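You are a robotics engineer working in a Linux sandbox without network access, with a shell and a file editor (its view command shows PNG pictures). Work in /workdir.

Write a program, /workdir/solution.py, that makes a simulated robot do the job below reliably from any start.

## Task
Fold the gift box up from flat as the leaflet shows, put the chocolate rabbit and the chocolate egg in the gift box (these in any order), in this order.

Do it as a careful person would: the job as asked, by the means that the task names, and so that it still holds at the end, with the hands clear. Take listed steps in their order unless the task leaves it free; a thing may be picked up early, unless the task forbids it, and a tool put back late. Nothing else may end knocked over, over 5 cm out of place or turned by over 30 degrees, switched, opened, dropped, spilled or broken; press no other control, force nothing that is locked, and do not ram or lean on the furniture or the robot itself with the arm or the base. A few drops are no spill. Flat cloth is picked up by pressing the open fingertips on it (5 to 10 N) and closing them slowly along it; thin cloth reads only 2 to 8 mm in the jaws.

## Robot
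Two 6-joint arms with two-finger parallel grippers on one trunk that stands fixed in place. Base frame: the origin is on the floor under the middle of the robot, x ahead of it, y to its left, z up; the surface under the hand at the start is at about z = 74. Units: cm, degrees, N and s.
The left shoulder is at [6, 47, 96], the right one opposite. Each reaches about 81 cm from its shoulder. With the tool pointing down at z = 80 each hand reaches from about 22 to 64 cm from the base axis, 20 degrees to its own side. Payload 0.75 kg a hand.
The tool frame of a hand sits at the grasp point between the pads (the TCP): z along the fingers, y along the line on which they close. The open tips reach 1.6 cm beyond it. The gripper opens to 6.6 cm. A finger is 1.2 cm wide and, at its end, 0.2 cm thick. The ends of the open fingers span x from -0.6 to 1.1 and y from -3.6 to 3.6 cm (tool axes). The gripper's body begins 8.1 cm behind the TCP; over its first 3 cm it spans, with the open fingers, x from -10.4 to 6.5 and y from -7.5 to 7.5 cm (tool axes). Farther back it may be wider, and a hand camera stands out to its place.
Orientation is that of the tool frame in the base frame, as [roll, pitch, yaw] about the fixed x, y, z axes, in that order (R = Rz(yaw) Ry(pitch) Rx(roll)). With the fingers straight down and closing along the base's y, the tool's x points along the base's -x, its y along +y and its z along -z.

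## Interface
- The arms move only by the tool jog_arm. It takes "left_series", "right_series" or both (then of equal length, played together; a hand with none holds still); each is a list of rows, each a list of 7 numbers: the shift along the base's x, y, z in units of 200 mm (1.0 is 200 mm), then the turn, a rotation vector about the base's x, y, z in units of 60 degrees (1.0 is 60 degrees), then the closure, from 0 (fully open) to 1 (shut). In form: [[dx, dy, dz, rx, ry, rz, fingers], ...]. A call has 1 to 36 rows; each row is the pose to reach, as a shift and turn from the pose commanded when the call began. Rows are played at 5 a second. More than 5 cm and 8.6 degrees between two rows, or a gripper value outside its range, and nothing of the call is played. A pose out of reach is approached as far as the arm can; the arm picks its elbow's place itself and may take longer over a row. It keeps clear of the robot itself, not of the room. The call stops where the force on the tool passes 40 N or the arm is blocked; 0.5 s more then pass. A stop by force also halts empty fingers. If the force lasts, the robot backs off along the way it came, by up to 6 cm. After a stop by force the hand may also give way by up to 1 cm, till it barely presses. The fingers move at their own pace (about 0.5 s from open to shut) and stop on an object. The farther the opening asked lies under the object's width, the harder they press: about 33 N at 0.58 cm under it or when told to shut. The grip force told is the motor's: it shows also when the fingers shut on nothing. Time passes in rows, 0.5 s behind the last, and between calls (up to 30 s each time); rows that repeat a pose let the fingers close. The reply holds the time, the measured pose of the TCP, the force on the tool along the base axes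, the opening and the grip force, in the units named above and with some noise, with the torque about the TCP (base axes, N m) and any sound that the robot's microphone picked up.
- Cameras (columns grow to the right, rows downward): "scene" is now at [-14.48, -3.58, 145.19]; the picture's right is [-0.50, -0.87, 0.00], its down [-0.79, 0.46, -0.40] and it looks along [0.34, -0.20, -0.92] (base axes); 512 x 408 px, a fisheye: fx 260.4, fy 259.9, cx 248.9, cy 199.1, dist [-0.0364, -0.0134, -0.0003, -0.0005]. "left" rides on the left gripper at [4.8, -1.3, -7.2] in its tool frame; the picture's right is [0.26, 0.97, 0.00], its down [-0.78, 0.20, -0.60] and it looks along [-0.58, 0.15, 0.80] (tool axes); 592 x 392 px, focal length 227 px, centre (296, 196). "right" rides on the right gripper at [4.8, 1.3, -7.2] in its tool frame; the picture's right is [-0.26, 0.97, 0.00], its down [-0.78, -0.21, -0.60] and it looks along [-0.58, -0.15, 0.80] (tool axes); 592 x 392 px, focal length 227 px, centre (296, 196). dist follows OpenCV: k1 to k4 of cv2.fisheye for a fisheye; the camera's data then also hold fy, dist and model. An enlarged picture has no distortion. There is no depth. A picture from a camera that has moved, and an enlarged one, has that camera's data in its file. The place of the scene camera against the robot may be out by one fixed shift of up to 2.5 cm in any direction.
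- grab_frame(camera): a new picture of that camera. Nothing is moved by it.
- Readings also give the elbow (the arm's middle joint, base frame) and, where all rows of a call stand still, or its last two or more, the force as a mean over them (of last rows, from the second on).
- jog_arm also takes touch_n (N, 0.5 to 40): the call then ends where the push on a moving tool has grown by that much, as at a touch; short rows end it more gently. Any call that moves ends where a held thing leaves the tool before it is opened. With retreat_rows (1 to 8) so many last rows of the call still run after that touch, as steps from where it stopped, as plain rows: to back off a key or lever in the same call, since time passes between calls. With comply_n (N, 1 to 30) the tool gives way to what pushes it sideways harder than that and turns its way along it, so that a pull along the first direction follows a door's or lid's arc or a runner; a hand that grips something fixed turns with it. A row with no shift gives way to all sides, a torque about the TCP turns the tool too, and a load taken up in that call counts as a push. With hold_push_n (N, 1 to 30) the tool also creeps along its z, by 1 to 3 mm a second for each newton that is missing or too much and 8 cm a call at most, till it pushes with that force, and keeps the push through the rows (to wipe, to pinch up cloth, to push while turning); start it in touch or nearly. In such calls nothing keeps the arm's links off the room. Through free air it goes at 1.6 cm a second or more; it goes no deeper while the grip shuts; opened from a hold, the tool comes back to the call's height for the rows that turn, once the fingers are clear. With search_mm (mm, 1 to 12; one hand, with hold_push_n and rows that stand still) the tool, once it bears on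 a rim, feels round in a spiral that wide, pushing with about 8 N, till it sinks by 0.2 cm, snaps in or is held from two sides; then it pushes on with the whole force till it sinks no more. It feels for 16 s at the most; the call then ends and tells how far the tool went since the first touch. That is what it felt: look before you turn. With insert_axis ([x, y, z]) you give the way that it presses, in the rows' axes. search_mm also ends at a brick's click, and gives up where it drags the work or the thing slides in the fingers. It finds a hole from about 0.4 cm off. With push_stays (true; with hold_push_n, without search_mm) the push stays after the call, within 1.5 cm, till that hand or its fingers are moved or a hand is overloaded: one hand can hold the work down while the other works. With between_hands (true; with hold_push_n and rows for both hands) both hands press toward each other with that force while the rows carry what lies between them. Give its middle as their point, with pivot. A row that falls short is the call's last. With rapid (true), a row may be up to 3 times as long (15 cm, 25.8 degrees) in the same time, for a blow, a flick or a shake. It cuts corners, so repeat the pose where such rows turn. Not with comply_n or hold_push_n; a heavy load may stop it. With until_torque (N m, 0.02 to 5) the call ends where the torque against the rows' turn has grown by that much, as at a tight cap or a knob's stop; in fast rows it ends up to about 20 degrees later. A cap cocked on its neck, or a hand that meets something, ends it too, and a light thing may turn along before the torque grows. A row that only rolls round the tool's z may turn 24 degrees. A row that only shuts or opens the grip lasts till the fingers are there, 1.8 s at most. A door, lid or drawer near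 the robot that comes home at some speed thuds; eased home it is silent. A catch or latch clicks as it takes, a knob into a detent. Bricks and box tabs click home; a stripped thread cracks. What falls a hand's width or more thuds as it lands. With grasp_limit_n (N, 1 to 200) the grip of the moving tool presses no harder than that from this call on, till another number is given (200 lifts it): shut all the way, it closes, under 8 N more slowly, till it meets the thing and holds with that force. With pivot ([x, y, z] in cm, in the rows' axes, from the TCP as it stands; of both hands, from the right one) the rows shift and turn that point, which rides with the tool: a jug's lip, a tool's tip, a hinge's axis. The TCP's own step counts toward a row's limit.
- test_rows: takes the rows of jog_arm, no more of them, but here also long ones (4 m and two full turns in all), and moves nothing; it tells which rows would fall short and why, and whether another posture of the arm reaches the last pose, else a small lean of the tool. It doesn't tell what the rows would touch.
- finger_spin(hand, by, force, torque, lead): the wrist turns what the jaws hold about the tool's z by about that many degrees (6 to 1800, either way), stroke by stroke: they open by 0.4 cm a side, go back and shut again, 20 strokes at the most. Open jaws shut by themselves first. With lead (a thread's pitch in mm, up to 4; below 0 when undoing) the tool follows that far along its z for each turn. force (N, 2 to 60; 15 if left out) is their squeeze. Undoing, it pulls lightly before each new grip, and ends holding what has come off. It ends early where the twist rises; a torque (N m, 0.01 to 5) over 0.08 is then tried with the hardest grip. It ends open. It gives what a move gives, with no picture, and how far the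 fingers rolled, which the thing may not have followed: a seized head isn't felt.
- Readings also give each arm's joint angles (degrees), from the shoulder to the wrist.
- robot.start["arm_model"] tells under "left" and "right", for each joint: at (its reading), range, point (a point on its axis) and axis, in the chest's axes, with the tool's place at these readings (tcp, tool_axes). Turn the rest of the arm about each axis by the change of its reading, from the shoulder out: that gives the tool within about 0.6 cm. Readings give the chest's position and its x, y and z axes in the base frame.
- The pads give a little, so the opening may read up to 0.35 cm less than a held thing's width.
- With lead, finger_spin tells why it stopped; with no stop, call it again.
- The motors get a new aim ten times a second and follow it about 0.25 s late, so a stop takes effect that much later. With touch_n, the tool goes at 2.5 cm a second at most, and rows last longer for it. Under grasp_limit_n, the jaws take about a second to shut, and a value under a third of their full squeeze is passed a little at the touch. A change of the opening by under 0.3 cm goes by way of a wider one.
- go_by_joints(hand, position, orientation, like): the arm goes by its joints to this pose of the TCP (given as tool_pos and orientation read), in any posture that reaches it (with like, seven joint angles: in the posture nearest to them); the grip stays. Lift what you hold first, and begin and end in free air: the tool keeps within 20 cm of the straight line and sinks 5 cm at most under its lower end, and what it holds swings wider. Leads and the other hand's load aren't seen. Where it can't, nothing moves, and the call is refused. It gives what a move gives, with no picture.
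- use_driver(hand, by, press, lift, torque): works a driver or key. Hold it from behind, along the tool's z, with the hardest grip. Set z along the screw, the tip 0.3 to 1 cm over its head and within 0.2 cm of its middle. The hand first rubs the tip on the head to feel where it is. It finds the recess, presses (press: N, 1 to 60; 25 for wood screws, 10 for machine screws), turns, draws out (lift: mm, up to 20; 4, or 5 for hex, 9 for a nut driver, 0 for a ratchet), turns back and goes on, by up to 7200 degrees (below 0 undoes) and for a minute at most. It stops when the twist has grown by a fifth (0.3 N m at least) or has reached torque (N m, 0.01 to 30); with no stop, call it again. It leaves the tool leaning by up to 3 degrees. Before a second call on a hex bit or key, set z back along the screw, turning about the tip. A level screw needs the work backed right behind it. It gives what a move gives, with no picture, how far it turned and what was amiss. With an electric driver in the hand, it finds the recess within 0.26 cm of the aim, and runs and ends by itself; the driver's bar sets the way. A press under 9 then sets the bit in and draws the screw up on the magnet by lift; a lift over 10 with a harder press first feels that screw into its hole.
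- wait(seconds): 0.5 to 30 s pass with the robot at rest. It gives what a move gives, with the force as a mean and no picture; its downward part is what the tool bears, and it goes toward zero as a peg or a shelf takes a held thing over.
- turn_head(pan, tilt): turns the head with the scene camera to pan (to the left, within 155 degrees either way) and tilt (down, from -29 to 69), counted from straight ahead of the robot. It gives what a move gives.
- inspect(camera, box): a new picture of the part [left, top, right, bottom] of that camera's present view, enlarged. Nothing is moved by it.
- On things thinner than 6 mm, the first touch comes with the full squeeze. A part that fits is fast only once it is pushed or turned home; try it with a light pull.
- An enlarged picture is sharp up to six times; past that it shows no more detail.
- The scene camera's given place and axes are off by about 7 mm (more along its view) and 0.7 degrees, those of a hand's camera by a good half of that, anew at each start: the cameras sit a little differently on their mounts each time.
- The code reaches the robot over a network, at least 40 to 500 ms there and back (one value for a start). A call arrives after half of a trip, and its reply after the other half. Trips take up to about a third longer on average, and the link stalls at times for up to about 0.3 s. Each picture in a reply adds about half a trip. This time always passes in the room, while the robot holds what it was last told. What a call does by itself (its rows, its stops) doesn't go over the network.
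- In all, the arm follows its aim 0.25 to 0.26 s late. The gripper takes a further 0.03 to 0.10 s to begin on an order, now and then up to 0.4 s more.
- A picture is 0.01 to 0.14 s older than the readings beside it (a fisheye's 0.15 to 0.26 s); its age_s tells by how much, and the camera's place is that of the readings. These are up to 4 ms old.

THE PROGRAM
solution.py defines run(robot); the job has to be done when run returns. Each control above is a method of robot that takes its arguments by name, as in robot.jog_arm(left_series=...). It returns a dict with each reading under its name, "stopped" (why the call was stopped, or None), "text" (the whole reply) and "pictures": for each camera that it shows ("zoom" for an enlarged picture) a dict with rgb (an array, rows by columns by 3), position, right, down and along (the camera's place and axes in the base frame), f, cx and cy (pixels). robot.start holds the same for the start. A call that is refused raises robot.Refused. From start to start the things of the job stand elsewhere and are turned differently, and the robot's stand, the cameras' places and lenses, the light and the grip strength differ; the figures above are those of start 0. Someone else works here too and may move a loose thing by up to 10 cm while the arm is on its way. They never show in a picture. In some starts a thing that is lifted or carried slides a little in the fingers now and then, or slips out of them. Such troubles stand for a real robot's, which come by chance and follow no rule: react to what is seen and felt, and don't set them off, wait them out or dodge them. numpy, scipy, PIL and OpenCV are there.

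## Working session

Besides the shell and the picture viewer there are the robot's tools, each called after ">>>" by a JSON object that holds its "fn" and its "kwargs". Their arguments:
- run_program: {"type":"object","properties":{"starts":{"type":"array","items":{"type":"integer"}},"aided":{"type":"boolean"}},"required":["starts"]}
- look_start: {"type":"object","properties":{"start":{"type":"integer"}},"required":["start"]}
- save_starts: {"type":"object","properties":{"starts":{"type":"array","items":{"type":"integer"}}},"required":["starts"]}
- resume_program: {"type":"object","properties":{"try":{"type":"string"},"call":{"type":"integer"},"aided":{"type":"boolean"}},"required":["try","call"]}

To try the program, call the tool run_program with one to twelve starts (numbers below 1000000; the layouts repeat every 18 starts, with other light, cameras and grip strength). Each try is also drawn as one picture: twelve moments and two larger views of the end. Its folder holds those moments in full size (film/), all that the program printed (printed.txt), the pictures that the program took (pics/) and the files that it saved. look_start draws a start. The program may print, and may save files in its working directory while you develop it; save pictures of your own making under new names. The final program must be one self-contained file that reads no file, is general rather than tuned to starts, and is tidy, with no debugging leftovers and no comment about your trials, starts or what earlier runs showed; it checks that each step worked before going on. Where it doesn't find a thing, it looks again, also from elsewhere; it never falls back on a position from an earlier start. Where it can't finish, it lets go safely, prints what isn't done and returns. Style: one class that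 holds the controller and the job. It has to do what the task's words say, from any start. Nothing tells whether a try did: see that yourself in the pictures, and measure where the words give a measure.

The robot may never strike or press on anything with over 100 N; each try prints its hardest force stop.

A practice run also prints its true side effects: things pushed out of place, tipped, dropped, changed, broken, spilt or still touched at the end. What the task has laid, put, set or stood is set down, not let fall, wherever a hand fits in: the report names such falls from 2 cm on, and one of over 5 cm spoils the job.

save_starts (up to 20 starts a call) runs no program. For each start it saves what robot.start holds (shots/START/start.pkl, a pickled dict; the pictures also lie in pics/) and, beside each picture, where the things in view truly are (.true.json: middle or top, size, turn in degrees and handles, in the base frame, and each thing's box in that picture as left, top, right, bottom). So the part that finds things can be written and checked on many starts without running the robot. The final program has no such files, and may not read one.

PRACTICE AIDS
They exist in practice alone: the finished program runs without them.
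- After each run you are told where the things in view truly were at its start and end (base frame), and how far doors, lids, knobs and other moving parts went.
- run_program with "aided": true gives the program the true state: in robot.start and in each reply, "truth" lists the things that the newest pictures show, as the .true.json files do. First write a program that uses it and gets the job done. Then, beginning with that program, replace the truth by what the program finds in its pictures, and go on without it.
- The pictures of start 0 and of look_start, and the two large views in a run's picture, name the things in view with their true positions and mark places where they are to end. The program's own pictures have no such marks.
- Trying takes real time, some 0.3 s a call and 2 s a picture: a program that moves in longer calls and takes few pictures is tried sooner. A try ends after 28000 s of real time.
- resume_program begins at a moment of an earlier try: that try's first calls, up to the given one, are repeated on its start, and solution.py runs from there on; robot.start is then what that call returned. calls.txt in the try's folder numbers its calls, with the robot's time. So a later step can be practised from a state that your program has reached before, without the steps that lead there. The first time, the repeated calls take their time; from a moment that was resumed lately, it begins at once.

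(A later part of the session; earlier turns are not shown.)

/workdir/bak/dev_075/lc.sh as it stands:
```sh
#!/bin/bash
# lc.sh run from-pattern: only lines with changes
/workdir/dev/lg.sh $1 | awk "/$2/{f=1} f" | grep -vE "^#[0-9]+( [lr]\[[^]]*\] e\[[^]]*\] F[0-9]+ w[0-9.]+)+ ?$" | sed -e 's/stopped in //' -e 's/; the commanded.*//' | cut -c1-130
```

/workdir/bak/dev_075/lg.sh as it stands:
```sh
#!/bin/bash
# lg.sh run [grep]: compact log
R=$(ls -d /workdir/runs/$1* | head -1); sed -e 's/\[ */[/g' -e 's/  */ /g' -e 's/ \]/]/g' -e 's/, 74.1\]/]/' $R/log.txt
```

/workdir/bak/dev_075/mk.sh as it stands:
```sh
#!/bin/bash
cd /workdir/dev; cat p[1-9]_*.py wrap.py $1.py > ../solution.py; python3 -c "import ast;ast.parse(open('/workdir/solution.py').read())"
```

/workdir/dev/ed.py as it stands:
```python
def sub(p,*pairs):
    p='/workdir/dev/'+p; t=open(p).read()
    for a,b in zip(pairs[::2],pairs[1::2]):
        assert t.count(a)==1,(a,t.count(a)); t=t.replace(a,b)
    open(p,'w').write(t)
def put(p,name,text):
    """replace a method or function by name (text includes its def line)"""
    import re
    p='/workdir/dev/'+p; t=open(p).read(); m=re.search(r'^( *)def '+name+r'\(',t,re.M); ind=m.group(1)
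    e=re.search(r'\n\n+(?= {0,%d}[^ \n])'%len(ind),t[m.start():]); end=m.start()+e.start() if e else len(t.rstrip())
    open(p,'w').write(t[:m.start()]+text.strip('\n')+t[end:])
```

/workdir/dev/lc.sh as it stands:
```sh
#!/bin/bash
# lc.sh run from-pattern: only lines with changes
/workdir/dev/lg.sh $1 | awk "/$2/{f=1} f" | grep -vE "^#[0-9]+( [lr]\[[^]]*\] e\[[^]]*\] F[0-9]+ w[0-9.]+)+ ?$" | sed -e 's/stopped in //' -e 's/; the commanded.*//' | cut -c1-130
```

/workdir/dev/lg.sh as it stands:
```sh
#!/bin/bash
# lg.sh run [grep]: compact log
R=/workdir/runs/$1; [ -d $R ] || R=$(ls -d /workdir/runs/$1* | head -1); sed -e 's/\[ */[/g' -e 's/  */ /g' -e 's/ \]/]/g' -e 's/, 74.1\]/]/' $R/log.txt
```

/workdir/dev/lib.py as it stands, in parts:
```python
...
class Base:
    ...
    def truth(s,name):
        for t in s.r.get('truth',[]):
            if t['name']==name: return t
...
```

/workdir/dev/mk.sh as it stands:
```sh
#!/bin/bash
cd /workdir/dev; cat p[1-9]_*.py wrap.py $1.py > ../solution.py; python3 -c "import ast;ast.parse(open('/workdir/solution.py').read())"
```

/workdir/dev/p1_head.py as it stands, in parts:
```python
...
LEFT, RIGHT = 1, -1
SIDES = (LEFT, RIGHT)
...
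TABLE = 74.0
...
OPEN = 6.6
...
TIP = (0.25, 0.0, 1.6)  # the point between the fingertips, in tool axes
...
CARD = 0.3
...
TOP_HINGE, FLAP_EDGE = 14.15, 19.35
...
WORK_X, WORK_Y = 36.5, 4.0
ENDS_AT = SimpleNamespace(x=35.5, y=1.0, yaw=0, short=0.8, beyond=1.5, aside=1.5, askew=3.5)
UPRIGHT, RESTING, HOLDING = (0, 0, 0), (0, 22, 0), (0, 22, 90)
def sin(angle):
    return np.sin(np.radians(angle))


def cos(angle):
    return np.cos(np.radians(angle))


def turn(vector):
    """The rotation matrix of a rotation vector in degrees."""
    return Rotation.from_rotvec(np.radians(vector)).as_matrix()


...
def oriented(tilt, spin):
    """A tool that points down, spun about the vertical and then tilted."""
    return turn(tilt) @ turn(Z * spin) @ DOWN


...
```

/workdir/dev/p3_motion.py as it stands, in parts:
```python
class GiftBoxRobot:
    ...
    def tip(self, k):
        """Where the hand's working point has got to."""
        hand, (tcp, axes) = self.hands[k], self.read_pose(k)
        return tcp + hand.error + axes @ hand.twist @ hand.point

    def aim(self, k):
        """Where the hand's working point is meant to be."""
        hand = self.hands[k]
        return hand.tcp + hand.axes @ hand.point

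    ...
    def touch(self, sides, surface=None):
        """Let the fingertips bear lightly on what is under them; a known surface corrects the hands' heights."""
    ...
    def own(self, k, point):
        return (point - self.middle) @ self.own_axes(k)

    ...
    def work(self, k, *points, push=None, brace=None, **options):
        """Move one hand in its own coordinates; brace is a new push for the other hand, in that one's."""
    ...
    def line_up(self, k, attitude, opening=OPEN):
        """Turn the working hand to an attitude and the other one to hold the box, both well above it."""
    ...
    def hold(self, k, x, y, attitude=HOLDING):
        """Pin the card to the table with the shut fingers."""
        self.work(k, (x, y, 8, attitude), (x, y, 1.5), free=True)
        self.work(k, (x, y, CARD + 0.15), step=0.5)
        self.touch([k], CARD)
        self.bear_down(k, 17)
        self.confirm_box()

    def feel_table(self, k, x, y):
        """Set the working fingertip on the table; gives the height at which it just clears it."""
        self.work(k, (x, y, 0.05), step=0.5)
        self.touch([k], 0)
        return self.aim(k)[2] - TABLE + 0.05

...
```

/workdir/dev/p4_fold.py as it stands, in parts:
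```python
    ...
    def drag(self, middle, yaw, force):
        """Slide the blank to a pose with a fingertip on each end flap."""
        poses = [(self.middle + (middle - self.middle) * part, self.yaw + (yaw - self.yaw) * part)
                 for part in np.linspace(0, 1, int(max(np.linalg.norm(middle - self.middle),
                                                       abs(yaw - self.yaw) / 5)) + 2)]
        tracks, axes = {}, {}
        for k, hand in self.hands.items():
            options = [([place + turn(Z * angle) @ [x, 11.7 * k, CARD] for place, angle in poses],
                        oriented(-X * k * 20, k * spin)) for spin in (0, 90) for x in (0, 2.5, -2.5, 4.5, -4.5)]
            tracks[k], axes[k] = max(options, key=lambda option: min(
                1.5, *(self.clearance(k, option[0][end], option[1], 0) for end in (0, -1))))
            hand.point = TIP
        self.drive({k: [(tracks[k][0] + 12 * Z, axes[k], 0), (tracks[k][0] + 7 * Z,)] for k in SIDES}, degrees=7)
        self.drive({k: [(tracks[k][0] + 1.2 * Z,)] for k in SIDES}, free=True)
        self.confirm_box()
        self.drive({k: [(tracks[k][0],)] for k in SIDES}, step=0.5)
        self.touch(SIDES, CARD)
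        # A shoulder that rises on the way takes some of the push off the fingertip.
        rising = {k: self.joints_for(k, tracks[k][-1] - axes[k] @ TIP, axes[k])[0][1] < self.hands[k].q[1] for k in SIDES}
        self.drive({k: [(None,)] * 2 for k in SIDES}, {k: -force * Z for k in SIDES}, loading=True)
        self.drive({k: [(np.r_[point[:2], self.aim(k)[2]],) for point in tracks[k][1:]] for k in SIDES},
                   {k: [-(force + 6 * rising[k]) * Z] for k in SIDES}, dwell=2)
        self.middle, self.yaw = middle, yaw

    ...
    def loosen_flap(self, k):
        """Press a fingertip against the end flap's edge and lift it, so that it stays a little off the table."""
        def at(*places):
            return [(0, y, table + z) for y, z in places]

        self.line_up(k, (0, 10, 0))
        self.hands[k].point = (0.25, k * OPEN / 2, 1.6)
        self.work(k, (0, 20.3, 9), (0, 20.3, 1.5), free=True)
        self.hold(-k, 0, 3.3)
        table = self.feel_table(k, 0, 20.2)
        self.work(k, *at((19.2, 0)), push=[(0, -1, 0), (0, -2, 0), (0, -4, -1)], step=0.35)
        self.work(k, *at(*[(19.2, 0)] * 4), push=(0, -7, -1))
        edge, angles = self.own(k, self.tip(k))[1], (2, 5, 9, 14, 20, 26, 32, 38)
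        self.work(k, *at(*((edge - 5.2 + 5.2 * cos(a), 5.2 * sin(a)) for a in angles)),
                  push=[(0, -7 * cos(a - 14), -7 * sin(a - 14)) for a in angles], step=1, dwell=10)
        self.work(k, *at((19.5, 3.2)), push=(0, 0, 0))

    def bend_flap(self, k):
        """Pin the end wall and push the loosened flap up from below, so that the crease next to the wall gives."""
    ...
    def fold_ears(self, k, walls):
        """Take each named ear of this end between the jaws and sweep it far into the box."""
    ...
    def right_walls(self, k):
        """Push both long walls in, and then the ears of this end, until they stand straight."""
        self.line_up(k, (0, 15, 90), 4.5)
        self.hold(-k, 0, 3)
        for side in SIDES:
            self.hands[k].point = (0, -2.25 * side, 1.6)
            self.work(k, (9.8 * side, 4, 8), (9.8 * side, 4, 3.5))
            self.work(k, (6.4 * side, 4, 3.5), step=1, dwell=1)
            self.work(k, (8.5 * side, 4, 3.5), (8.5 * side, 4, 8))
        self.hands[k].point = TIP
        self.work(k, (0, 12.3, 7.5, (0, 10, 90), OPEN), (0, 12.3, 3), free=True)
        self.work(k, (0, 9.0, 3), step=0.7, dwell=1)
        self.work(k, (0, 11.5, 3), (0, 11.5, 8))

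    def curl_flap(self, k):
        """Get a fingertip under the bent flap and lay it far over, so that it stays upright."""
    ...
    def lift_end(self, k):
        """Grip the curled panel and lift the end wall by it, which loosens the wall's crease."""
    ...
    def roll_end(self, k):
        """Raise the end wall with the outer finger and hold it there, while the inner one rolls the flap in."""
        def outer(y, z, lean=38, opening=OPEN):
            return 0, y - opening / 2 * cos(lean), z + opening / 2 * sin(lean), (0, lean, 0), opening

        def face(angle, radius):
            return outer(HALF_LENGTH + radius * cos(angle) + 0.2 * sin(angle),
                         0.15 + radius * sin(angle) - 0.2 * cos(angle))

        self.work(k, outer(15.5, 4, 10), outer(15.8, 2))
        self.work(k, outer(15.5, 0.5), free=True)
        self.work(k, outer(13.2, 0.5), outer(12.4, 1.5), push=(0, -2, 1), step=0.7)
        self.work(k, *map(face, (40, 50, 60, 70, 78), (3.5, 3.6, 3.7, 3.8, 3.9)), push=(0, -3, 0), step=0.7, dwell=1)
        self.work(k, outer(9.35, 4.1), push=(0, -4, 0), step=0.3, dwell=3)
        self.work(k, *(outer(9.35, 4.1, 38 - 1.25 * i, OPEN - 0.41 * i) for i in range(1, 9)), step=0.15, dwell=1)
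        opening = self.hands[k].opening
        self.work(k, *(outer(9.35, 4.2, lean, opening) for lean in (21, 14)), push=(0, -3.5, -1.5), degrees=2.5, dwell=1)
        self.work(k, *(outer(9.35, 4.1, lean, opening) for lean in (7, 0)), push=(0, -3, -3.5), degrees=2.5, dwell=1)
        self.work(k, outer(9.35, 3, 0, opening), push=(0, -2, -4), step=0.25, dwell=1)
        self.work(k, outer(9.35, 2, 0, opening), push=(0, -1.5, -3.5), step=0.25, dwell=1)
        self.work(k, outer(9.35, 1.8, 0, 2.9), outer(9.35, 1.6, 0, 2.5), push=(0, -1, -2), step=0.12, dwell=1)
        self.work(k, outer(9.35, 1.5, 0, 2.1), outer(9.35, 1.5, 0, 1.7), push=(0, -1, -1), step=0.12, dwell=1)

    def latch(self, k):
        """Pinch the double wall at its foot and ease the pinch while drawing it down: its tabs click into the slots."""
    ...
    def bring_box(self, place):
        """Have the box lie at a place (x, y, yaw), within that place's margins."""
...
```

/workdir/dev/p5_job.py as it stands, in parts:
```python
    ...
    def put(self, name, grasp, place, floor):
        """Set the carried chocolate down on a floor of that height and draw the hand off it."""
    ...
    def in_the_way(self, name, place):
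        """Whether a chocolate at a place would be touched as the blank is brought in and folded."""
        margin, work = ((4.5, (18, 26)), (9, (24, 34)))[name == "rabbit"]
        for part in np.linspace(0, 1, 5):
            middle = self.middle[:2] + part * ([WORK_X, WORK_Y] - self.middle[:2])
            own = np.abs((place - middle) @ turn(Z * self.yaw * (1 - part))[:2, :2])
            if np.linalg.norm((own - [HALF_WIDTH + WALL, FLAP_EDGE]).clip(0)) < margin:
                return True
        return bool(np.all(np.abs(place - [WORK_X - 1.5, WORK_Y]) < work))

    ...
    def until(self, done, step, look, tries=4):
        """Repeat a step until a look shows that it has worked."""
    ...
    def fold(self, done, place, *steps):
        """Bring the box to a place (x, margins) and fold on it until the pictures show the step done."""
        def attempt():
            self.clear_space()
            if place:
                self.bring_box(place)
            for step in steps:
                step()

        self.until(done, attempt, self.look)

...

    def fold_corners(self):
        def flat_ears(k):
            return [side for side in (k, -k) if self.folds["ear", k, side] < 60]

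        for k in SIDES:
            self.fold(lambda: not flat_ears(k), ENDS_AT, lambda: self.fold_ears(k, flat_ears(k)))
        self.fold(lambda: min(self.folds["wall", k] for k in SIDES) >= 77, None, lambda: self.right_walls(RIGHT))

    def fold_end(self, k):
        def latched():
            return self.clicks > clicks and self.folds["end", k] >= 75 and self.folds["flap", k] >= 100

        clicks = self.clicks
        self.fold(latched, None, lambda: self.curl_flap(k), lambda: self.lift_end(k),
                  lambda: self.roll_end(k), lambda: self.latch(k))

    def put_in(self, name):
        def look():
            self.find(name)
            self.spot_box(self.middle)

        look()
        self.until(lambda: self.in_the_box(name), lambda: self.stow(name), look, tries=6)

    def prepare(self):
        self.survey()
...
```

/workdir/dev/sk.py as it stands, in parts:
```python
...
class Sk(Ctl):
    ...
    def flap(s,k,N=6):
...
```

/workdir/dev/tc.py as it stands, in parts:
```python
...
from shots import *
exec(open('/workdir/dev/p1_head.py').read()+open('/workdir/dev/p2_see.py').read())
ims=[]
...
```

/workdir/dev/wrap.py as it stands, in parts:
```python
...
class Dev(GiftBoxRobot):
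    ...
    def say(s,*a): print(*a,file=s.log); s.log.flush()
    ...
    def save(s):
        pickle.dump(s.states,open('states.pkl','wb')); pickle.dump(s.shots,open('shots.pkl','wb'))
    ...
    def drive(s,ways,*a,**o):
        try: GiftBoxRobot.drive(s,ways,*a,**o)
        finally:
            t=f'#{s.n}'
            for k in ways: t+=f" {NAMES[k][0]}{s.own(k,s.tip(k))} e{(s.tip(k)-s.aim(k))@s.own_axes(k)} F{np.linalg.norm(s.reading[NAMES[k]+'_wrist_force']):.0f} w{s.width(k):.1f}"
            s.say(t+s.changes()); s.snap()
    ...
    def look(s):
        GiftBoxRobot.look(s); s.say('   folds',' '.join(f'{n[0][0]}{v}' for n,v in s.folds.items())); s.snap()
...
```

```bash
cd /workdir; dev/lc.sh 080 loosen | cut -c1-120
```

```text
== loosen_flap[1] #257
#259 glance [-0. -0.] err [0.1 0.2] 
#266 glance [-0. -0.1] err [0.1 0.2] 
#271 l[0.3 17.4 3.8] e[0.3 -0.9 0.5] F9 w6.6 box=[35.7, 0.9]90,0
== bend_flap[1] #272
#281 glance [0.1 -0.2] err [0.1 0.2] 
#296 look [35.8 1.] -0.1 scale 0.999 err [0.1 0.2] -0.1 
 folds w90 w78 e0 e0 f0 f0 e-15 e0 e-15 e-15
== loosen_flap[-1] #296
#298 glance [0. 0.] err [0.1 0.2] 
#305 glance [-0. 0.] err [0.1 0.2] 
#310 r[-0.2 17.7 3.3] e[-0.2 -0.3 0.1] F12 w6.6 LIW=16 LOW=2 LWT=26
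#311 r[-0. 19.4 3.3] e[-0. -0.1 0.] F18 w6.6 LIW=3 LOW=0 LWT=8
== bend_flap[-1] #311
#320 glance none err [0. 0.1] 
#323 r[0. 18.4 0.4] e[0. -0.2 -0.1] F15 w2.2 LWT=10
#324 r[0. 17.8 1.3] e[0. -0.3 -0.1] F12 w2.2 LIW=10 LWT=18
#325 r[-0. 16.9 2.1] e[-0. -0.1 -0.] F12 w2.2 LIW=16 LWT=28
#326 r[-0.1 16. 2.7] e[-0.1 -0.2 0.] F11 w2.2 LWT=40
#327 r[-0. 15.3 3.1] e[-0. -0.1 0.] F12 w2.2 LWT=52
#328 r[0. 14.6 3.2] e[0. -0. -0.1] F17 w2.2 LWT=67
#329 r[0. 13.7 3.2] e[0. -0.2 -0.] F17 w2.2 LWT=83
#331 r[-0.2 20.8 4.] e[-0.2 -0.2 0.] F18 w2.2 LIW=2 LWT=40
#335 look [35.9 1.1] 0.1 scale 0.999 err [0.1 0.2] 0.1 
 folds w90 w78 e0 e0 f0 f40 e-15 e0 e-15 e-15
#336 egg r0 [32.9 -31.4] y332 m0.16 true [33.3, -31.7] 71.0
#336 rabbit r1 [38.1 42.7] y6 m0.19 true [37.4, 43.9] 11.0
== fold_ears[1, [1, -1]] #336
#338 glance [0. 0.] err [0.1 0.2] 
#344 glance [0. 0.] err [0.1 0.2] 
#346 l[6.4 12.9 1.7] e[0.1 -0. 0.3] F18 w3.6 RFE=-4
#347 l[4.5 12.3 1.7] e[0.3 0.1 0.3] F21 w3.6 RFE=31
#348 l[3. 10.3 1.7] e[0.1 0. 0.3] F17 w3.6 RFE=81
#349 l[4.1 6.2 1.5] e[0.1 -0.1 0.1] F15 w3.6 FW=79 RFE=154
#350 l[5.2 5.7 1.6] e[0.1 -0.1 0.2] F17 w3.6 RFE=168
#352 l[3. 12.4 8.4] e[0.1 -0.1 0.4] F9 w3.6 FW=77 RFE=93
#354 l[-6.3 12.8 1.8] e[0. -0.1 0.4] F15 w3.6 RBE=4
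#355 l[-4.4 12.1 1.4] e[-0.2 -0.1 -0.] F16 w3.6 BW=86 RBE=46
#356 l[-2.9 10.3 1.6] e[-0. -0. 0.2] F16 w3.6 BW=80 RBE=90
#357 l[-3.9 6.3 1.6] e[0.1 -0. 0.2] F17 w3.6 BW=75 RBE=148 RFE=108
#358 l[-4.9 5.7 1.6] e[0.2 -0.1 0.2] F14 w3.6 BW=73 RBE=163 RFE=93
#360 l[-2.9 12.3 8.4] e[-0. -0.2 0.4] F9 w3.6 FW=76 RBE=89 RFE=74
#364 look [36. 1.] 0.2 scale 0.999 err [0.1 0.2] 0.2 
 folds w76 w72 e0 e0 f0 f40 e75 e90 e0 e-15
#365 egg r0 [32.7 -31.2] y334 m0.15 true [33.3, -31.7] 71.0
#365 rabbit r1 [38.1 42.8] y8 m0.19 true [37.4, 43.9] 11.0
== fold_ears[-1, [-1, 1]] #365
#367 glance [0. 0.] err [0.1 0.2] 
#369 l[-0.3 3. 0.6] e[-0.3 0. 0.2] F16 w0.0 box=[36.0, 0.6]90,0
#373 glance [0.2 -0.2] err [0.1 0.2] 
#375 r[-6.6 13. 1.5] e[-0.3 0.1 0.1] F19 w3.6 LFE=-0
#376 r[-4.4 12.3 1.4] e[-0.2 0.1 0.] F24 w3.6 FW=84 LFE=39
#377 r[-3. 10.3 1.4] e[-0.1 0. 0.] F23 w3.6 LFE=83
#378 r[-4.2 6.4 1.4] e[-0.2 0.1 -0.] F19 w3.6 FW=78 LFE=152
#379 r[-5.1 5.9 1.5] e[0. 0.1 0.1] F19 w3.6 FW=76 LFE=164
#381 r[-3. 12.8 8.] e[-0.1 0.3 0.] F10 w3.6 LFE=91
#383 r[6.3 12.8 1.5] e[-0. -0.1 0.1] F17 w3.6 LBE=8
#384 r[4. 12.3 1.3] e[-0.2 0.1 -0.1] F17 w3.6 BW=77 LBE=42
#385 r[2.6 10.4 1.3] e[-0.3 0.1 -0.1] F18 w3.6 LBE=81
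#386 r[3.8 6.2 1.6] e[-0.2 -0.1 0.2] F20 w3.6 BW=75 LBE=147 LFE=107
#387 r[4.7 5.6 1.6] e[-0.4 -0.2 0.2] F16 w3.6 LBE=161 LFE=98
#389 r[3. 12.5 7.9] e[0.1 0. -0.1] F11 w3.6 FW=72 LBE=89 LFE=72
#393 look [36.2 0.8] 0.1 scale 0.998 err [0.1 0.2] 0.1 
 folds w72 w72 e0 e0 f0 f40 e75 e90 e90 e75
#394 egg r0 [32.8 -31.2] y332 m0.16 true [33.3, -31.7] 71.0
#394 rabbit r1 [38.1 42.8] y8 m0.19 true [37.4, 43.9] 11.0
== right_walls[-1] #394
#396 glance [-0. -0.] err [0.1 0.2] 
#402 glance [0. -0.] err [0.1 0.2] 
#404 r[6.3 4. 3.5] e[-0.1 -0. 0.] F20 w4.5 BW=89
#405 r[8.4 3.8 8.] e[-0.1 -0.2 0.] F10 w4.5 BW=80
#407 r[-6.6 3.7 3.8] e[-0.2 -0.3 0.3] F26 w4.5 FW=87
#410 r[-0.1 8.7 3.] e[-0.1 -0.3 -0.] F20 w6.6 LBE=107 LFE=111
#411 r[-0.1 11.2 7.9] e[-0.1 -0.3 -0.1] F10 w6.6 LBE=89 LFE=91
#415 look [36.3 0.7] 0.1 scale 0.999 err [0.1 0.2] 0.1 
 folds w88 w78 e0 e0 f0 f40 e75 e90 e90 e90
== curl_flap[1] #415
#417 glance [0. 0.] err [0.1 0.2] 
#420 r[0. 3.1 0.5] e[0. -0.2 0.1] F20 w0.0 box=[36.3, 0.7]90,0
#424 glance [0.2 0.2] err [0.2 0.2] 
== lift_end[1] #433
== roll_end[1] #439
#448 l[-0.5 7.7 2.4] e[-0.5 0. -0.6] F7 w3.3 BW=73 RBE=86
#449 l[-0.1 7.9 1.6] e[-0.1 0.2 -0.4] F8 w3.3 BW=80 RBE=85
#450 l[-0.1 8.3 1.3] e[-0.1 0.2 -0.3] F3 w2.5 RFE=70
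#451 l[-0. 8.4 1.6] e[-0. -0.1 0.1] F20 w1.7 RBE=88 RFE=74
== latch[1] #451
#453 l[0.2 9.8 0.3] e[0.2 0.9 -0.8] F12 w0.0 BW=87 RBE=82 RFE=60
#456 l[0.2 10. 0.3] e[0.2 1.1 -0.3] F16 w2.5 BW=80 RFE=48
#457 l[-0.1 8.7 1.4] e[-0.1 0.2 -0.1] F12 w2.6 RFE=66
#458 l[0. 8.9 1.6] e[0. -0. 0.1] F20 w0.0 RFE=74
#459 l[0.2 10. 0.3] e[0.2 1. -0.8] F13 w0.0 BW=87 RBE=76 RFE=57
 STOP row 1 (right hand): the force on the tool passed its limit at 40 N (the readings are from after the stop)
#462 l[0.4 10. 0.3] e[0. 0. 0.] F3 w2.6 box=[36.4, 0.4]90,0 BW=80 RFE=46
ERR latch row 1 (right hand): the force on the tool passed its limit at 40 N (the readings are from after the stop)
```

```bash
cd /workdir; dev/lg.sh 080 | awk '/== loosen_flap/{f=1} /== bend_flap/{f=0} f' | cut -c1-120; for r in 075_start1 075_start3; do dev/lg.sh $r | awk '/== curl_flap/{f=1;n=0} f&&n++<15' | grep -v glance | tail -n +7 | cut -c1-100; done
```

```text
== loosen_flap[1] #257
#258 l[0.3 14.9 10.6] e[0.3 -0.1 -0.4] F14 w6.6 r[-0.1 11. 11.1] e[-0.1 0. 0.1] F17 w0.0
#259 glance [-0. -0.] err [0.1 0.2] 
#260 l[0. 20.5 1.4] e[0. 0.2 -0.1] F8 w6.6
#261 r[0.4 3.6 1.3] e[0.4 0.3 -0.2] F17 w0.0
#262 r[-0.1 3.1 0.6] e[-0.1 -0.2 0.1] F14 w0.0
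#263 r[-0.1 3.1 0.5] e[-0.1 -0.2 0.1] F10 w0.0
#264 r[-0.1 3.2 0.5] e[-0.1 -0.1 -0.] F20 w0.0
#265 r[-0.1 3.2 0.5] e[-0.1 -0.1 -0.] F16 w0.0
#266 glance [-0. -0.1] err [0.1 0.2] 
#267 l[-0. 20.2 0.1] e[-0. -0. 0.] F14 w6.6
#268 l[0. 20.3 -0.] e[0. 0.1 -0.1] F10 w6.5
#269 l[0.2 19.5 0.] e[0.2 0.3 -0.] F18 w6.6
#270 l[0.2 19.4 0.] e[0.2 0.2 -0.] F22 w6.6
#271 l[0.3 17.4 3.8] e[0.3 -0.9 0.5] F9 w6.6 box=[35.7, 0.9]90,0
#272 l[0.3 19.3 3.7] e[0.3 -0.2 0.5] F16 w6.6
== loosen_flap[-1] #296
#297 r[-0.1 14.9 10.9] e[-0.1 -0.1 -0.1] F15 w6.6 l[0.2 11. 11.3] e[0.2 -0. 0.3] F14 w0.0
#298 glance [0. 0.] err [0.1 0.2] 
#299 r[-0.3 20.4 1.4] e[-0.3 0.1 -0.1] F8 w6.6
#300 l[0.2 3.2 1.8] e[0.2 -0.1 0.3] F6 w0.0
#301 l[0.1 3.2 0.6] e[0.1 -0.1 0.1] F6 w0.0
#302 l[-0.1 3.5 0.2] e[-0.1 0.2 -0.2] F11 w0.0
#303 l[-0. 3.5 0.5] e[-0. 0.2 -0.] F23 w0.0
#304 l[-0. 3.5 0.5] e[-0. 0.2 -0.] F16 w0.0
#305 glance [-0. 0.] err [0.1 0.2] 
#306 r[-0. 20.3 0.4] e[-0. 0.1 0.3] F20 w6.6
#307 r[-0. 20.3 0.4] e[-0. 0.1 0.3] F18 w6.6
#308 r[-0.1 19.2 0.] e[-0.1 -0. -0.] F26 w6.6
#309 r[-0.1 19.1 0.] e[-0.1 -0.1 -0.] F20 w6.6
#310 r[-0.2 17.7 3.3] e[-0.2 -0.3 0.1] F12 w6.6 LIW=16 LOW=2 LWT=26
#311 r[-0. 19.4 3.3] e[-0. -0.1 0.] F18 w6.6 LIW=3 LOW=0 LWT=8
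#331 r[-0. 3.2 0.5] e[-0. -0.1 -0.] F22 w0.0
#332 r[-0. 3.2 0.5] e[-0. -0.1 -0.] F16 w0.0
#334 l[-0.2 20.4 0.1] e[-0.2 0.2 0.] F22 w6.6
#335 l[-0.2 20.4 0.1] e[-0.2 0.2 0.] F20 w6.6
#336 l[0.2 19.4 0.] e[0.2 0.2 -0.] F26 w6.6
#337 l[0.2 19.4 0.] e[0.2 0.2 -0.] F21 w6.6
#338 l[0.3 18.3 3.4] e[0.3 -0. 0.2] F12 w6.6 RIW=14 ROW=4 RWT=20
== curl_flap[-1] #378
#379 r[-0. 15.2 10.9] e[-0. 0.2 -0.1] F17 w6.6 l[-0. 11.2 10.9] e[-0. 0.2 -0.1] F14 w0.0
#381 r[0. 20.5 1.6] e[0. 0.2 0.1] F7 w6.6
#382 l[-0.1 3.3 1.5] e[-0.1 0. -0.] F5 w0.0
#383 l[-0.2 3.4 0.6] e[-0.2 0.1 0.1] F18 w0.0
#384 l[-0.1 3.3 0.5] e[-0.1 -0. 0.] F16 w0.0
#385 l[-0. 3.3 0.5] e[-0. -0. -0.] F27 w0.0
#386 l[-0. 3.3 0.5] e[-0. -0. -0.] F17 w0.0
#388 r[0.2 20.4 0.2] e[0.2 0.2 0.2] F29 w6.6
#389 r[0.1 20.4 0.2] e[0.1 0.2 0.2] F25 w6.6
#390 r[-0.2 19.2 0.1] e[-0.2 -0. -0.] F31 w6.6
#391 r[-0.2 19.1 0.1] e[-0.2 -0.1 -0.] F28 w6.6
#392 r[-0.2 17.8 3.1] e[-0.2 -0.3 -0.2] F11 w6.6 LIW=26 LWT=17
#296 r[0. 3.1 0.5] e[0. -0.2 -0.] F24 w0.0
#297 r[0. 3.1 0.5] e[0. -0.2 -0.] F15 w0.0
#299 l[-0.4 20.5 0.2] e[-0.4 0.3 0.2] F25 w6.6
#300 l[-0.4 20.5 0.2] e[-0.4 0.3 0.2] F27 w6.6
#301 l[0. 19.4 0.1] e[0. 0.2 -0.] F24 w6.6
#302 l[0.1 19.4 0.1] e[0.1 0.2 -0.] F26 w6.6
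#303 l[0.4 18.1 3.5] e[0.4 -0.2 0.2] F11 w6.6 box=[35.5, 4.2]-91,0 LIW=16 LOW=3 LWT=23
== curl_flap[-1] #344
#345 r[0.1 14.9 10.9] e[0.1 -0.1 -0.1] F13 w6.6 l[0. 11.1 10.8] e[0. 0.1 -0.2] F15 w0.0
#347 r[0.3 20.6 1.4] e[0.3 0.3 -0.1] F5 w6.6
#348 l[-0.2 3.3 1.4] e[-0.2 0. -0.1] F6 w0.0
#349 l[-0.4 3.4 0.4] e[-0.4 0.1 -0.] F17 w0.0
#350 l[-0.2 3.3 0.4] e[-0.2 0. -0.1] F13 w0.0
#351 l[-0.2 3.3 0.5] e[-0.2 0. -0.] F23 w0.0
#352 l[-0.2 3.3 0.5] e[-0.2 0. -0.] F16 w0.0
#354 r[-0.1 20.2 0.] e[-0.1 -0. -0.] F13 w6.6
#355 r[-0. 20.2 -0.3] e[-0. -0. -0.3] F16 w6.6
#356 r[-0.3 19.3 0.] e[-0.3 0.1 -0.] F27 w6.6
#357 r[-0.3 19.2 0.1] e[-0.3 0. 0.] F23 w6.6
#358 r[-0.4 17.7 3.5] e[-0.4 -0.4 0.2] F9 w6.6 RIW=28 RWT=20
```

```bash
cd /workdir/dev; cat > e17.py <<'E'
def loosen(s,k,N,deep,fine):
        def at(*places):
            return [(0, y, table + z) for y, z in places]
        s.say('== try',k,N,deep)
        s.line_up(k, (0, 10, 0))
        s.hands[k].point = (0.25, k * OPEN / 2, 1.6)
        s.work(k, (0, 20.3, 9), (0, 20.3, 1.5), free=True)
        s.hold(-k, 0, 3.3)
        table = s.feel_table(k, 0, 20.2)
        s.say('err',s.hands[k].error*10)
        if deep:
            for f in (8,11):
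                s.drive({k: [(None,)] * 3}, {k: -f * Z}, loading=True); s.say('   z %.2f'%(s.tip(k)[2]-TABLE))
            s.touch([k],0); table=s.aim(k)[2]-TABLE+0.05; s.say('err',s.hands[k].error*10)
        s.work(k, *at((19.2, 0)), push=[(0, -1, 0), (0, -2, 0), (0, -4, -1)], step=0.35); s.say('   z %.2f'%(s.tip(k)[2]-TABLE))
        s.work(k, *at(*[(19.2, 0)] * 4), push=(0, -N, -1)); s.say('   z %.2f'%(s.tip(k)[2]-TABLE))
        edge = s.own(k, s.tip(k))[1]
        for angles in ([(2,),(5,),(9,),(14,),(20,),(26,32,38)] if fine else [(2, 5, 9, 14, 20, 26, 32, 38)]):
          s.work(k, *at(*((edge - 5.2 + 5.2 * cos(a), 5.2 * sin(a)) for a in angles)),
                  push=[(0, -N * cos(a - 14), -N * sin(a - 14)) for a in angles], step=1, dwell=1)
        s.work(k, *at((19.5, 3.2)), push=(0, 0, 0))
        s.look()
        return s.truth['gift box right wall top']['now']+s.truth['gift box right inner wall']['now']>5
def run(robot):
    s=Dev(robot,('080_start1',257))
    try:
        s.look()
        loosen(s,1,7,False,True) or loosen(s,1,7,True,False) or loosen(s,1,9,True,False) or loosen(s,1,11,True,False)
    except RuntimeError as e: print('ERR',e)
    finally: s.save()
E
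./mk.sh e17; grep -n "^257 " ../runs/080_start1/calls.txt
```

```text
257:257 400.0 s inspect
```

>>> {"fn": "resume_program", "kwargs": {"try": "080_start1", "call": 257, "aided": true}}

```text
start 1: the program ran to its end; ended at 469 s after 48 calls; force stops 0; side effects: none; picture: runs/081_start1/film.png
truly, at the start (base frame, cm): gift box middle [39.6, 1.8, 74.1], turned 60.0 degrees; chocolate rabbit middle [37.4, 25.4, 77.9], turned 37.0 degrees; gift box inside top [39.2, 2.0, 74.3], turned 60.0 degrees; chocolate egg middle [33.3, -31.7, 75.5], turned 71.0 degrees; gift box left wall top middle [32.3, -10.7, 74.1], turned to 0.0 degrees (shut 90.0, open 0.0); gift box left inner wall middle [31.0, -13.0, 74.1], turned to 0.0 degrees (shut 90.0, open 0.0); gift box left outer wall middle [33.7, -8.3, 74.1], turned to 0.0 degrees (shut 90.0, open 0.0); gift box left front ear middle [41.0, -12.5, 74.1], turned to 0.0 degrees (shut 90.0, open 0.0); gift box back wall middle [32.2, 6.1, 74.1], turned to 0.0 degrees (shut 90.0, open 0.0); gift box right back ear middle [38.2, 16.2, 74.1], turned to 0.0 degrees (shut 90.0, open 0.0); gift box left back ear middle [26.4, -4.1, 74.1], turned to 0.0 degrees (shut 90.0, open 0.0); gift box right outer wall middle [45.5, 12.0, 74.1], turned to 0.0 degrees (shut 90.0, open 0.0); gift box right wall top middle [46.9, 14.4, 74.1], turned to 0.0 degrees (shut 90.0, open 0.0); gift box front wall middle [47.0, -2.5, 74.1], turned to 0.0 degrees (shut 90.0, open 0.0); gift box right inner wall middle [48.2, 16.7, 74.1], turned to 0.0 degrees (shut 90.0, open 0.0); gift box right front ear middle [52.7, 7.7, 74.1], turned to 0.0 degrees (shut 90.0, open 0.0)
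truly, at the end (base frame, cm): gift box middle [35.9, 1.2, 74.1], turned 90.0 degrees; chocolate rabbit middle [37.4, 43.9, 76.9], turned 11.0 degrees; gift box inside top [35.5, 1.2, 74.3], turned 90.0 degrees; chocolate egg middle [33.3, -31.7, 75.5], turned 71.0 degrees; gift box left inner wall middle [35.9, -16.0, 74.2], turned to -0.0 degrees (shut 90.0, open 0.0); gift box left wall top middle [35.9, -13.3, 74.2], turned to 0.9 degrees (shut 90.0, open 0.0); gift box left front ear middle [43.0, -10.4, 76.4], turned to -18.6 degrees (shut 90.0, open 0.0); gift box right inner wall middle [36.0, 18.3, 74.6], turned to -0.9 degrees (shut 90.0, open 0.0); gift box left back ear middle [29.2, -10.5, 76.4], turned to -1.2 degrees (shut 90.0, open 0.0); gift box left outer wall middle [35.9, -10.6, 74.2], turned to 0.1 degrees (shut 90.0, open 0.0); gift box right wall top middle [36.0, 15.7, 74.2], turned to 7.2 degrees (shut 90.0, open 0.0); gift box right front ear middle [43.1, 12.7, 76.4], turned to -18.6 degrees (shut 90.0, open 0.0); gift box right back ear middle [29.3, 12.9, 76.4], turned to -1.2 degrees (shut 90.0, open 0.0); gift box right outer wall middle [36.0, 12.9, 74.2], turned to 0.5 degrees (shut 90.0, open 0.0); gift box front wall middle [42.2, 1.2, 76.6], turned to 88.2 degrees (shut 90.0, open 0.0); gift box back wall middle [29.3, 1.2, 76.5], turned to 79.2 degrees (shut 90.0, open 0.0)
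truly, parts that move: gift box left wall top turns from 90 (shut) to 0 (open) degrees: 0 at the start, 0 to 0.9 on the way, 0.9 at the end; gift box left inner wall turns from 90 (shut) to 0 (open) degrees: 0 at the start, 0 to 0 on the way, -0 at the end; gift box left outer wall turns from 90 (shut) to 0 (open) degrees: 0 at the start, -0.1 to 0.1 on the way, 0.1 at the end; gift box left front ear turns from 90 (shut) to 0 (open) degrees: 0 at the start, -18.7 to 0 on the way, -18.6 at the end; gift box back wall turns from 90 (shut) to 0 (open) degrees: 0 at the start, 0 to 79.4 on the way, 79.2 at the end; gift box right back ear turns from 90 (shut) to 0 (open) degrees: 0 at the start, -1.2 to 0 on the way, -1.2 at the end; gift box left back ear turns from 90 (shut) to 0 (open) degrees: 0 at the start, -1.3 to 0 on the way, -1.2 at the end; gift box right outer wall turns from 90 (shut) to 0 (open) degrees: 0 at the start, -0.1 to 2.2 on the way, 0.5 at the end
```

```bash
cd /workdir; dev/lg.sh 081 | grep -v "^#[0-9]* r\|glance" | cut -c1-100
```

```text
#258 l[1. 23.6 13.9] e[0.1 -0. -0.1] F14 w0.0 r[-0.6 18.6 14.] e[-0. 0.2 0.] F16 w0.0 egg=[33.3, -31
#259 look [35.8 1.4] 0.4 scale 0.998 err [0.1 0.2] 0.4 
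 folds w90 w78 e0 e0 f20 f0 e-15 e0 e0 e-15
== try 1 7 False
#260 l[0. 14.9 11.1] e[0. -0.1 0.1] F14 w6.5 r[-0. 11. 11.] e[-0. -0. 0.] F16 w0.0
#262 l[0. 20.4 1.4] e[0. 0.1 -0.1] F6 w6.5
#269 l[-0. 20.4 0.] e[-0. 0.2 -0.] F8 w6.5
#270 l[0. 20.4 -0.] e[0. 0.2 -0.1] F9 w6.5
err [-3.5 -3. -0.6]
#271 l[0.2 19.4 0.1] e[0.2 0.2 0.] F21 w6.6
 z 0.10
#272 l[0.2 19.3 0.1] e[0.2 0.1 0.] F24 w6.6
 z 0.10
#273 l[0.3 19.3 0.5] e[0.3 -0.1 0.3] F15 w6.6 ROW=2
#274 l[0.3 19.2 0.9] e[0.3 -0.1 0.3] F11 w6.6 RIW=2 RWT=2
#275 l[0.5 18.3 1.7] e[0.5 -1. 0.8] F9 w6.6
#276 l[0.4 18.1 2.1] e[0.4 -1.1 0.7] F10 w6.6
#277 l[0.4 18. 2.5] e[0.4 -1. 0.7] F11 w6.6
#278 l[0.1 17.4 3.8] e[0.1 -0.9 0.5] F10 w6.6
#279 l[0.1 19.2 3.8] e[0.1 -0.3 0.5] F17 w6.6
#280 l[0. 19.2 3.8] e[0. -0.3 0.5] F16 w6.6 r[-0. 3.3 0.6] e[-0.1 -0.1 0.] F13 w0.0
#281 l[0.3 19.6 9.5] e[0.3 0.1 0.5] F10 w6.6 r[0. 3.4 9.1] e[-0.1 -0.1 0.1] F10 w0.0
#282 l[0.8 23.4 14.6] e[-0. -0.1 0.6] F14 w6.6 r[-0.7 18.5 14.3] e[-0.2 -0. 0.3] F19 w0.0
#283 look [35.9 1.4] 0.3 scale 1.000 err [0.1 0.2] 0.3 
 folds w90 w78 e0 e0 f20 f0 e-15 e0 e-15 e-15
== try 1 7 True
#284 l[0.1 15.1 10.9] e[0.1 0.1 -0.1] F15 w6.6 r[-0.2 11.1 11.] e[-0.2 0.1 0.] F16 w0.0
#286 l[0.4 20.4 1.5] e[0.4 0.1 0.] F8 w6.6
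#293 l[-0.1 20.3 0.] e[-0.1 0.1 -0.] F17 w6.6
#294 l[-0. 20.3 0.] e[-0. 0.1 -0.] F15 w6.6
err [-3.5 -3. -0.5]
#295 l[-0. 20.3 0.] e[-0. 0.1 0.] F19 w6.6
 z 0.04
#296 l[-0. 20.3 0.] e[-0. 0.1 0.] F23 w6.6
 z 0.04
#297 l[-0. 20.3 0.] e[-0. 0.1 0.] F13 w6.5
err [-3.5 -3. -0.5]
#298 l[-0.1 19.4 0.] e[-0.1 0.2 -0.] F22 w6.6 ROW=0
 z 0.05
#299 l[-0.1 19.4 0.] e[-0.1 0.2 -0.] F19 w6.6
 z 0.05
#300 l[0.1 18. 3.6] e[0.1 -0.3 0.3] F13 w6.6 RIW=15 ROW=2 RWT=27
#301 l[-0.1 19.2 3.5] e[-0.1 -0.3 0.2] F17 w6.5 RIW=-1 ROW=0 RWT=7
#302 l[-0.1 19.3 3.5] e[-0.1 -0.2 0.3] F17 w6.5 r[0.1 3.3 0.6] e[0. -0. 0.] F3 w0.0
#303 l[0.1 19.3 9.2] e[0.1 -0.2 0.2] F9 w6.5 r[-0.1 3.1 9.] e[-0.2 -0.3 -0.] F10 w0.0
#304 l[0.7 23.2 14.3] e[0. -0.3 0.3] F13 w6.5 r[-0.8 18.3 14.2] e[-0.3 -0.1 0.2] F17 w0.0
#305 look [36.1 1.4] -0.1 scale 0.999 err [0.2 0.2] -0.1 
 folds w90 w80 e0 e0 f20 f0 e-15 e-15 e-15 e-15
```

```bash
cd /workdir/dev; python3 - <<'E'
from ed import *
sub('p4_fold.py','push=(0, -7, -1))','push=(0, -9.5, -1), brace=(0, -3.5, -17))',
'push=[(0, -7 * cos(a - 14), -7 * sin(a - 14)) for a in angles]','push=[(0, -9.5 * cos(a - 12), -9.5 * sin(a - 12)) for a in angles]',
'self.work(k, *at((19.5, 3.2)), push=(0, 0, 0))','self.work(k, *at((19.5, 3.2)), push=(0, 0, 0), brace=(0, 0, -10))',
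'"""Slide the blank to a pose with a fingertip on each end flap."""','"""Slide the blank to a pose with a fingertip on each end wall or, once these are up, on the floor."""',
'''        tracks, axes = {}, {}
''','''        flat = all(self.folds["end", k] < 12 and self.folds["flap", k] < 55 for k in SIDES)
        y, lean, grips = (11.7, 20, [*product((0, 90), (0, 2.5, -2.5, 4.5, -4.5))]) if flat else (3.8, 26, [(90, 0)])
        tracks, axes = {}, {}
''','[x, 11.7 * k, CARD]','[x, y * k, CARD]','oriented(-X * k * 20, k * spin)) for spin in (0, 90) for x in (0, 2.5, -2.5, 4.5, -4.5)]',
'turn(Z * (self.yaw + yaw) / 2 * (not flat)) @ oriented(-X * k * lean, k * spin)) for spin, x in grips]',
'''        self.work(k, outer(15.5, 4, 10), outer(15.8, 2))
        self.work(k, outer(15.5, 0.5), free=True)
        self.work(k, outer(13.2, 0.5), outer(12.4, 1.5), push=(0, -2, 1), step=0.7)
        self.work(k, *map(face, (40, 50, 60, 70, 78), (3.5, 3.6, 3.7, 3.8, 3.9)), push=(0, -3, 0), step=0.7, dwell=1)
''','''        if self.folds["end", k] < 32:
            self.work(k, outer(15.5, 4, 10), outer(15.8, 2))
            self.work(k, outer(15.5, 0.5), free=True)
            self.work(k, outer(13.2, 0.5), outer(12.4, 1.5), push=(0, -2, 1), step=0.7)
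        else:
            self.work(k, outer(15, 7), outer(14.2, 2), free=True)
        self.work(k, *map(face, (40, 50, 60, 70, 78), (3.5, 3.6, 3.7, 3.8, 3.9)), push=(0, -3, 0), step=0.7, dwell=1)
''','''        self.hands[k].point = TIP
        self.work(k, (0, TOP_HINGE, 5, (0, 10, 0), 4))
''','''        self.work(k, (0, TOP_HINGE, 7, UPRIGHT, 4), (0, TOP_HINGE, 5))
''')
sub('p1_head.py','ENDS_AT = SimpleNamespace(x=35.5, y=1.0, yaw=0, short=0.8, beyond=1.5, aside=1.5, askew=3.5)',
'''EARS_AT = SimpleNamespace(x=35.5, y=1.0, yaw=0, short=0.8, beyond=1.5, aside=1.5, askew=3.5)
ENDS_AT = SimpleNamespace(x=35.5, y=1.0, yaw=0, short=2.5, beyond=2.5, aside=4, askew=9)''')
sub('p5_job.py','((4.5, (18, 26)), (9, (24, 34)))','((4.5, (18, 28)), (9, (24, 36)))','place - [WORK_X - 1.5, WORK_Y]','place - [WORK_X - 1.5, WORK_Y - 2]',
'''            if place:
                self.bring_box(*place)
''' if False else '''            if place:
                self.bring_box(place)
''','''            self.bring_box(place)
''','"""Bring the box to a place (x, margins) and fold','"""Bring the box to a place and fold',
'''        self.until(done, attempt, self.look)''','''        if not done():
            self.until(done, attempt, self.look)''')
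put('p5_job.py','fold_corners','''
    def fold_corners(self):
        def flat_ears(k):
            return [side for side in (k, -k) if self.folds["ear", k, side] < 60]

        for k in SIDES:
            self.fold(lambda: self.folds["flap", k] >= 30, EARS_AT, lambda: self.loosen_flap(k), lambda: self.bend_flap(k))
        for k in SIDES:
            self.fold(lambda: not flat_ears(k), EARS_AT, lambda: self.fold_ears(k, flat_ears(k)))
        self.fold(lambda: min(self.folds["wall", k] for k in SIDES) >= 79, ENDS_AT, lambda: self.right_walls(RIGHT))
''')
put('p5_job.py','fold_end','''
    def fold_end(self, k):
        def roll():
            self.line_up(k, UPRIGHT)
            self.hold(-k, 0, 3.3)
            if self.folds["end", k] < 12:
                self.lift_end(k)
            self.roll_end(k)
            self.latch(k)

        def latched():
            return self.clicks > clicks and self.folds["end", k] >= 75 and self.folds["flap", k] >= 100

        clicks = self.clicks
        self.fold(lambda: self.folds["flap", k] >= 70, ENDS_AT, lambda: self.curl_flap(k))
        self.fold(latched, ENDS_AT, roll)
''')
E
cat > e16.py <<'E'
def run(robot):
    s=Dev(robot,('080_start1',257))
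    try:
        s.look(); s.fold_corners()
        for k in SIDES: s.fold_end(k)
        s.put_in('egg'); s.put_in('rabbit')
    except RuntimeError as e: print('ERR',e)
    finally: s.save()
E
./mk.sh e16
```

```text
(no output)
```

>>> {"fn": "resume_program", "kwargs": {"try": "080_start1", "call": 257, "aided": true}}

```text
start 1: the program ran to its end; ended at 802 s after 228 calls; force stops 0; side effects: none; picture: runs/082_start1/film.png
truly, at the start (base frame, cm): gift box middle [39.6, 1.8, 74.1], turned 60.0 degrees; chocolate rabbit middle [37.4, 25.4, 77.9], turned 37.0 degrees; gift box inside top [39.2, 2.0, 74.3], turned 60.0 degrees; chocolate egg middle [33.3, -31.7, 75.5], turned 71.0 degrees; gift box left wall top middle [32.3, -10.7, 74.1], turned to 0.0 degrees (shut 90.0, open 0.0); gift box left inner wall middle [31.0, -13.0, 74.1], turned to 0.0 degrees (shut 90.0, open 0.0); gift box left outer wall middle [33.7, -8.3, 74.1], turned to 0.0 degrees (shut 90.0, open 0.0); gift box left front ear middle [41.0, -12.5, 74.1], turned to 0.0 degrees (shut 90.0, open 0.0); gift box back wall middle [32.2, 6.1, 74.1], turned to 0.0 degrees (shut 90.0, open 0.0); gift box right back ear middle [38.2, 16.2, 74.1], turned to 0.0 degrees (shut 90.0, open 0.0); gift box left back ear middle [26.4, -4.1, 74.1], turned to 0.0 degrees (shut 90.0, open 0.0); gift box right outer wall middle [45.5, 12.0, 74.1], turned to 0.0 degrees (shut 90.0, open 0.0); gift box right wall top middle [46.9, 14.4, 74.1], turned to 0.0 degrees (shut 90.0, open 0.0); gift box front wall middle [47.0, -2.5, 74.1], turned to 0.0 degrees (shut 90.0, open 0.0); gift box right inner wall middle [48.2, 16.7, 74.1], turned to 0.0 degrees (shut 90.0, open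 0.0); gift box right front ear middle [52.7, 7.7, 74.1], turned to 0.0 degrees (shut 90.0, open 0.0)
truly, at the end (base frame, cm): gift box middle [36.0, 1.5, 74.1], turned 90.0 degrees; chocolate rabbit middle [37.4, 43.9, 76.9], turned 11.0 degrees; gift box inside top [35.6, 1.5, 74.3], turned 90.0 degrees; chocolate egg middle [33.3, -31.7, 75.5], turned 71.0 degrees; gift box left inner wall middle [36.0, -14.8, 76.2], turned to 5.7 degrees (shut 90.0, open 0.0); gift box right inner wall middle [36.0, 18.0, 76.2], turned to 18.1 degrees (shut 90.0, open 0.0); gift box left wall top middle [36.0, -12.9, 74.4], turned to 37.8 degrees (shut 90.0, open 0.0); gift box left back ear middle [32.1, -7.5, 76.9], turned to 88.6 degrees (shut 90.0, open 0.0); gift box left front ear middle [39.5, -7.4, 76.5], turned to 90.6 degrees (shut 90.0, open 0.0); gift box left outer wall middle [36.0, -10.2, 74.2], turned to 0.0 degrees (shut 90.0, open 0.0); gift box right wall top middle [36.0, 16.0, 74.3], turned to 26.7 degrees (shut 90.0, open 0.0); gift box right front ear middle [39.6, 11.3, 76.5], turned to 74.2 degrees (shut 90.0, open 0.0); gift box right outer wall middle [36.0, 13.3, 74.2], turned to 0.3 degrees (shut 90.0, open 0.0); gift box right back ear middle [32.1, 10.6, 76.9], turned to 88.9 degrees (shut 90.0, open 0.0); gift box front wall middle [42.2, 1.5, 76.6], turned to 88.4 degrees (shut 90.0, open 0.0); gift box back wall middle [29.4, 1.5, 76.5], turned to 79.6 degrees (shut 90.0, open 0.0)
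truly, parts that move: gift box left wall top turns from 90 (shut) to 0 (open) degrees: 0 at the start, 0 to 83.5 on the way, 37.8 at the end; gift box left inner wall turns from 90 (shut) to 0 (open) degrees: 0 at the start, 0 to 20.4 on the way, 5.7 at the end; gift box left outer wall turns from 90 (shut) to 0 (open) degrees: 0 at the start, 0 to 2.2 on the way, 0 at the end; gift box left front ear turns from 90 (shut) to 0 (open) degrees: 0 at the start, -18.7 to 163.9 on the way, 90.6 at the end; gift box back wall turns from 90 (shut) to 0 (open) degrees: 0 at the start, 0 to 87.5 on the way, 79.6 at the end; gift box right back ear turns from 90 (shut) to 0 (open) degrees: 0 at the start, -1.2 to 161.8 on the way, 88.9 at the end; gift box left back ear turns from 90 (shut) to 0 (open) degrees: 0 at the start, -1.2 to 160.9 on the way, 88.6 at the end; gift box right outer wall turns from 90 (shut) to 0 (open) degrees: 0 at the start, -0.1 to 0.3 on the way, 0.3 at the end
ERR it did not work in 4 tries
```

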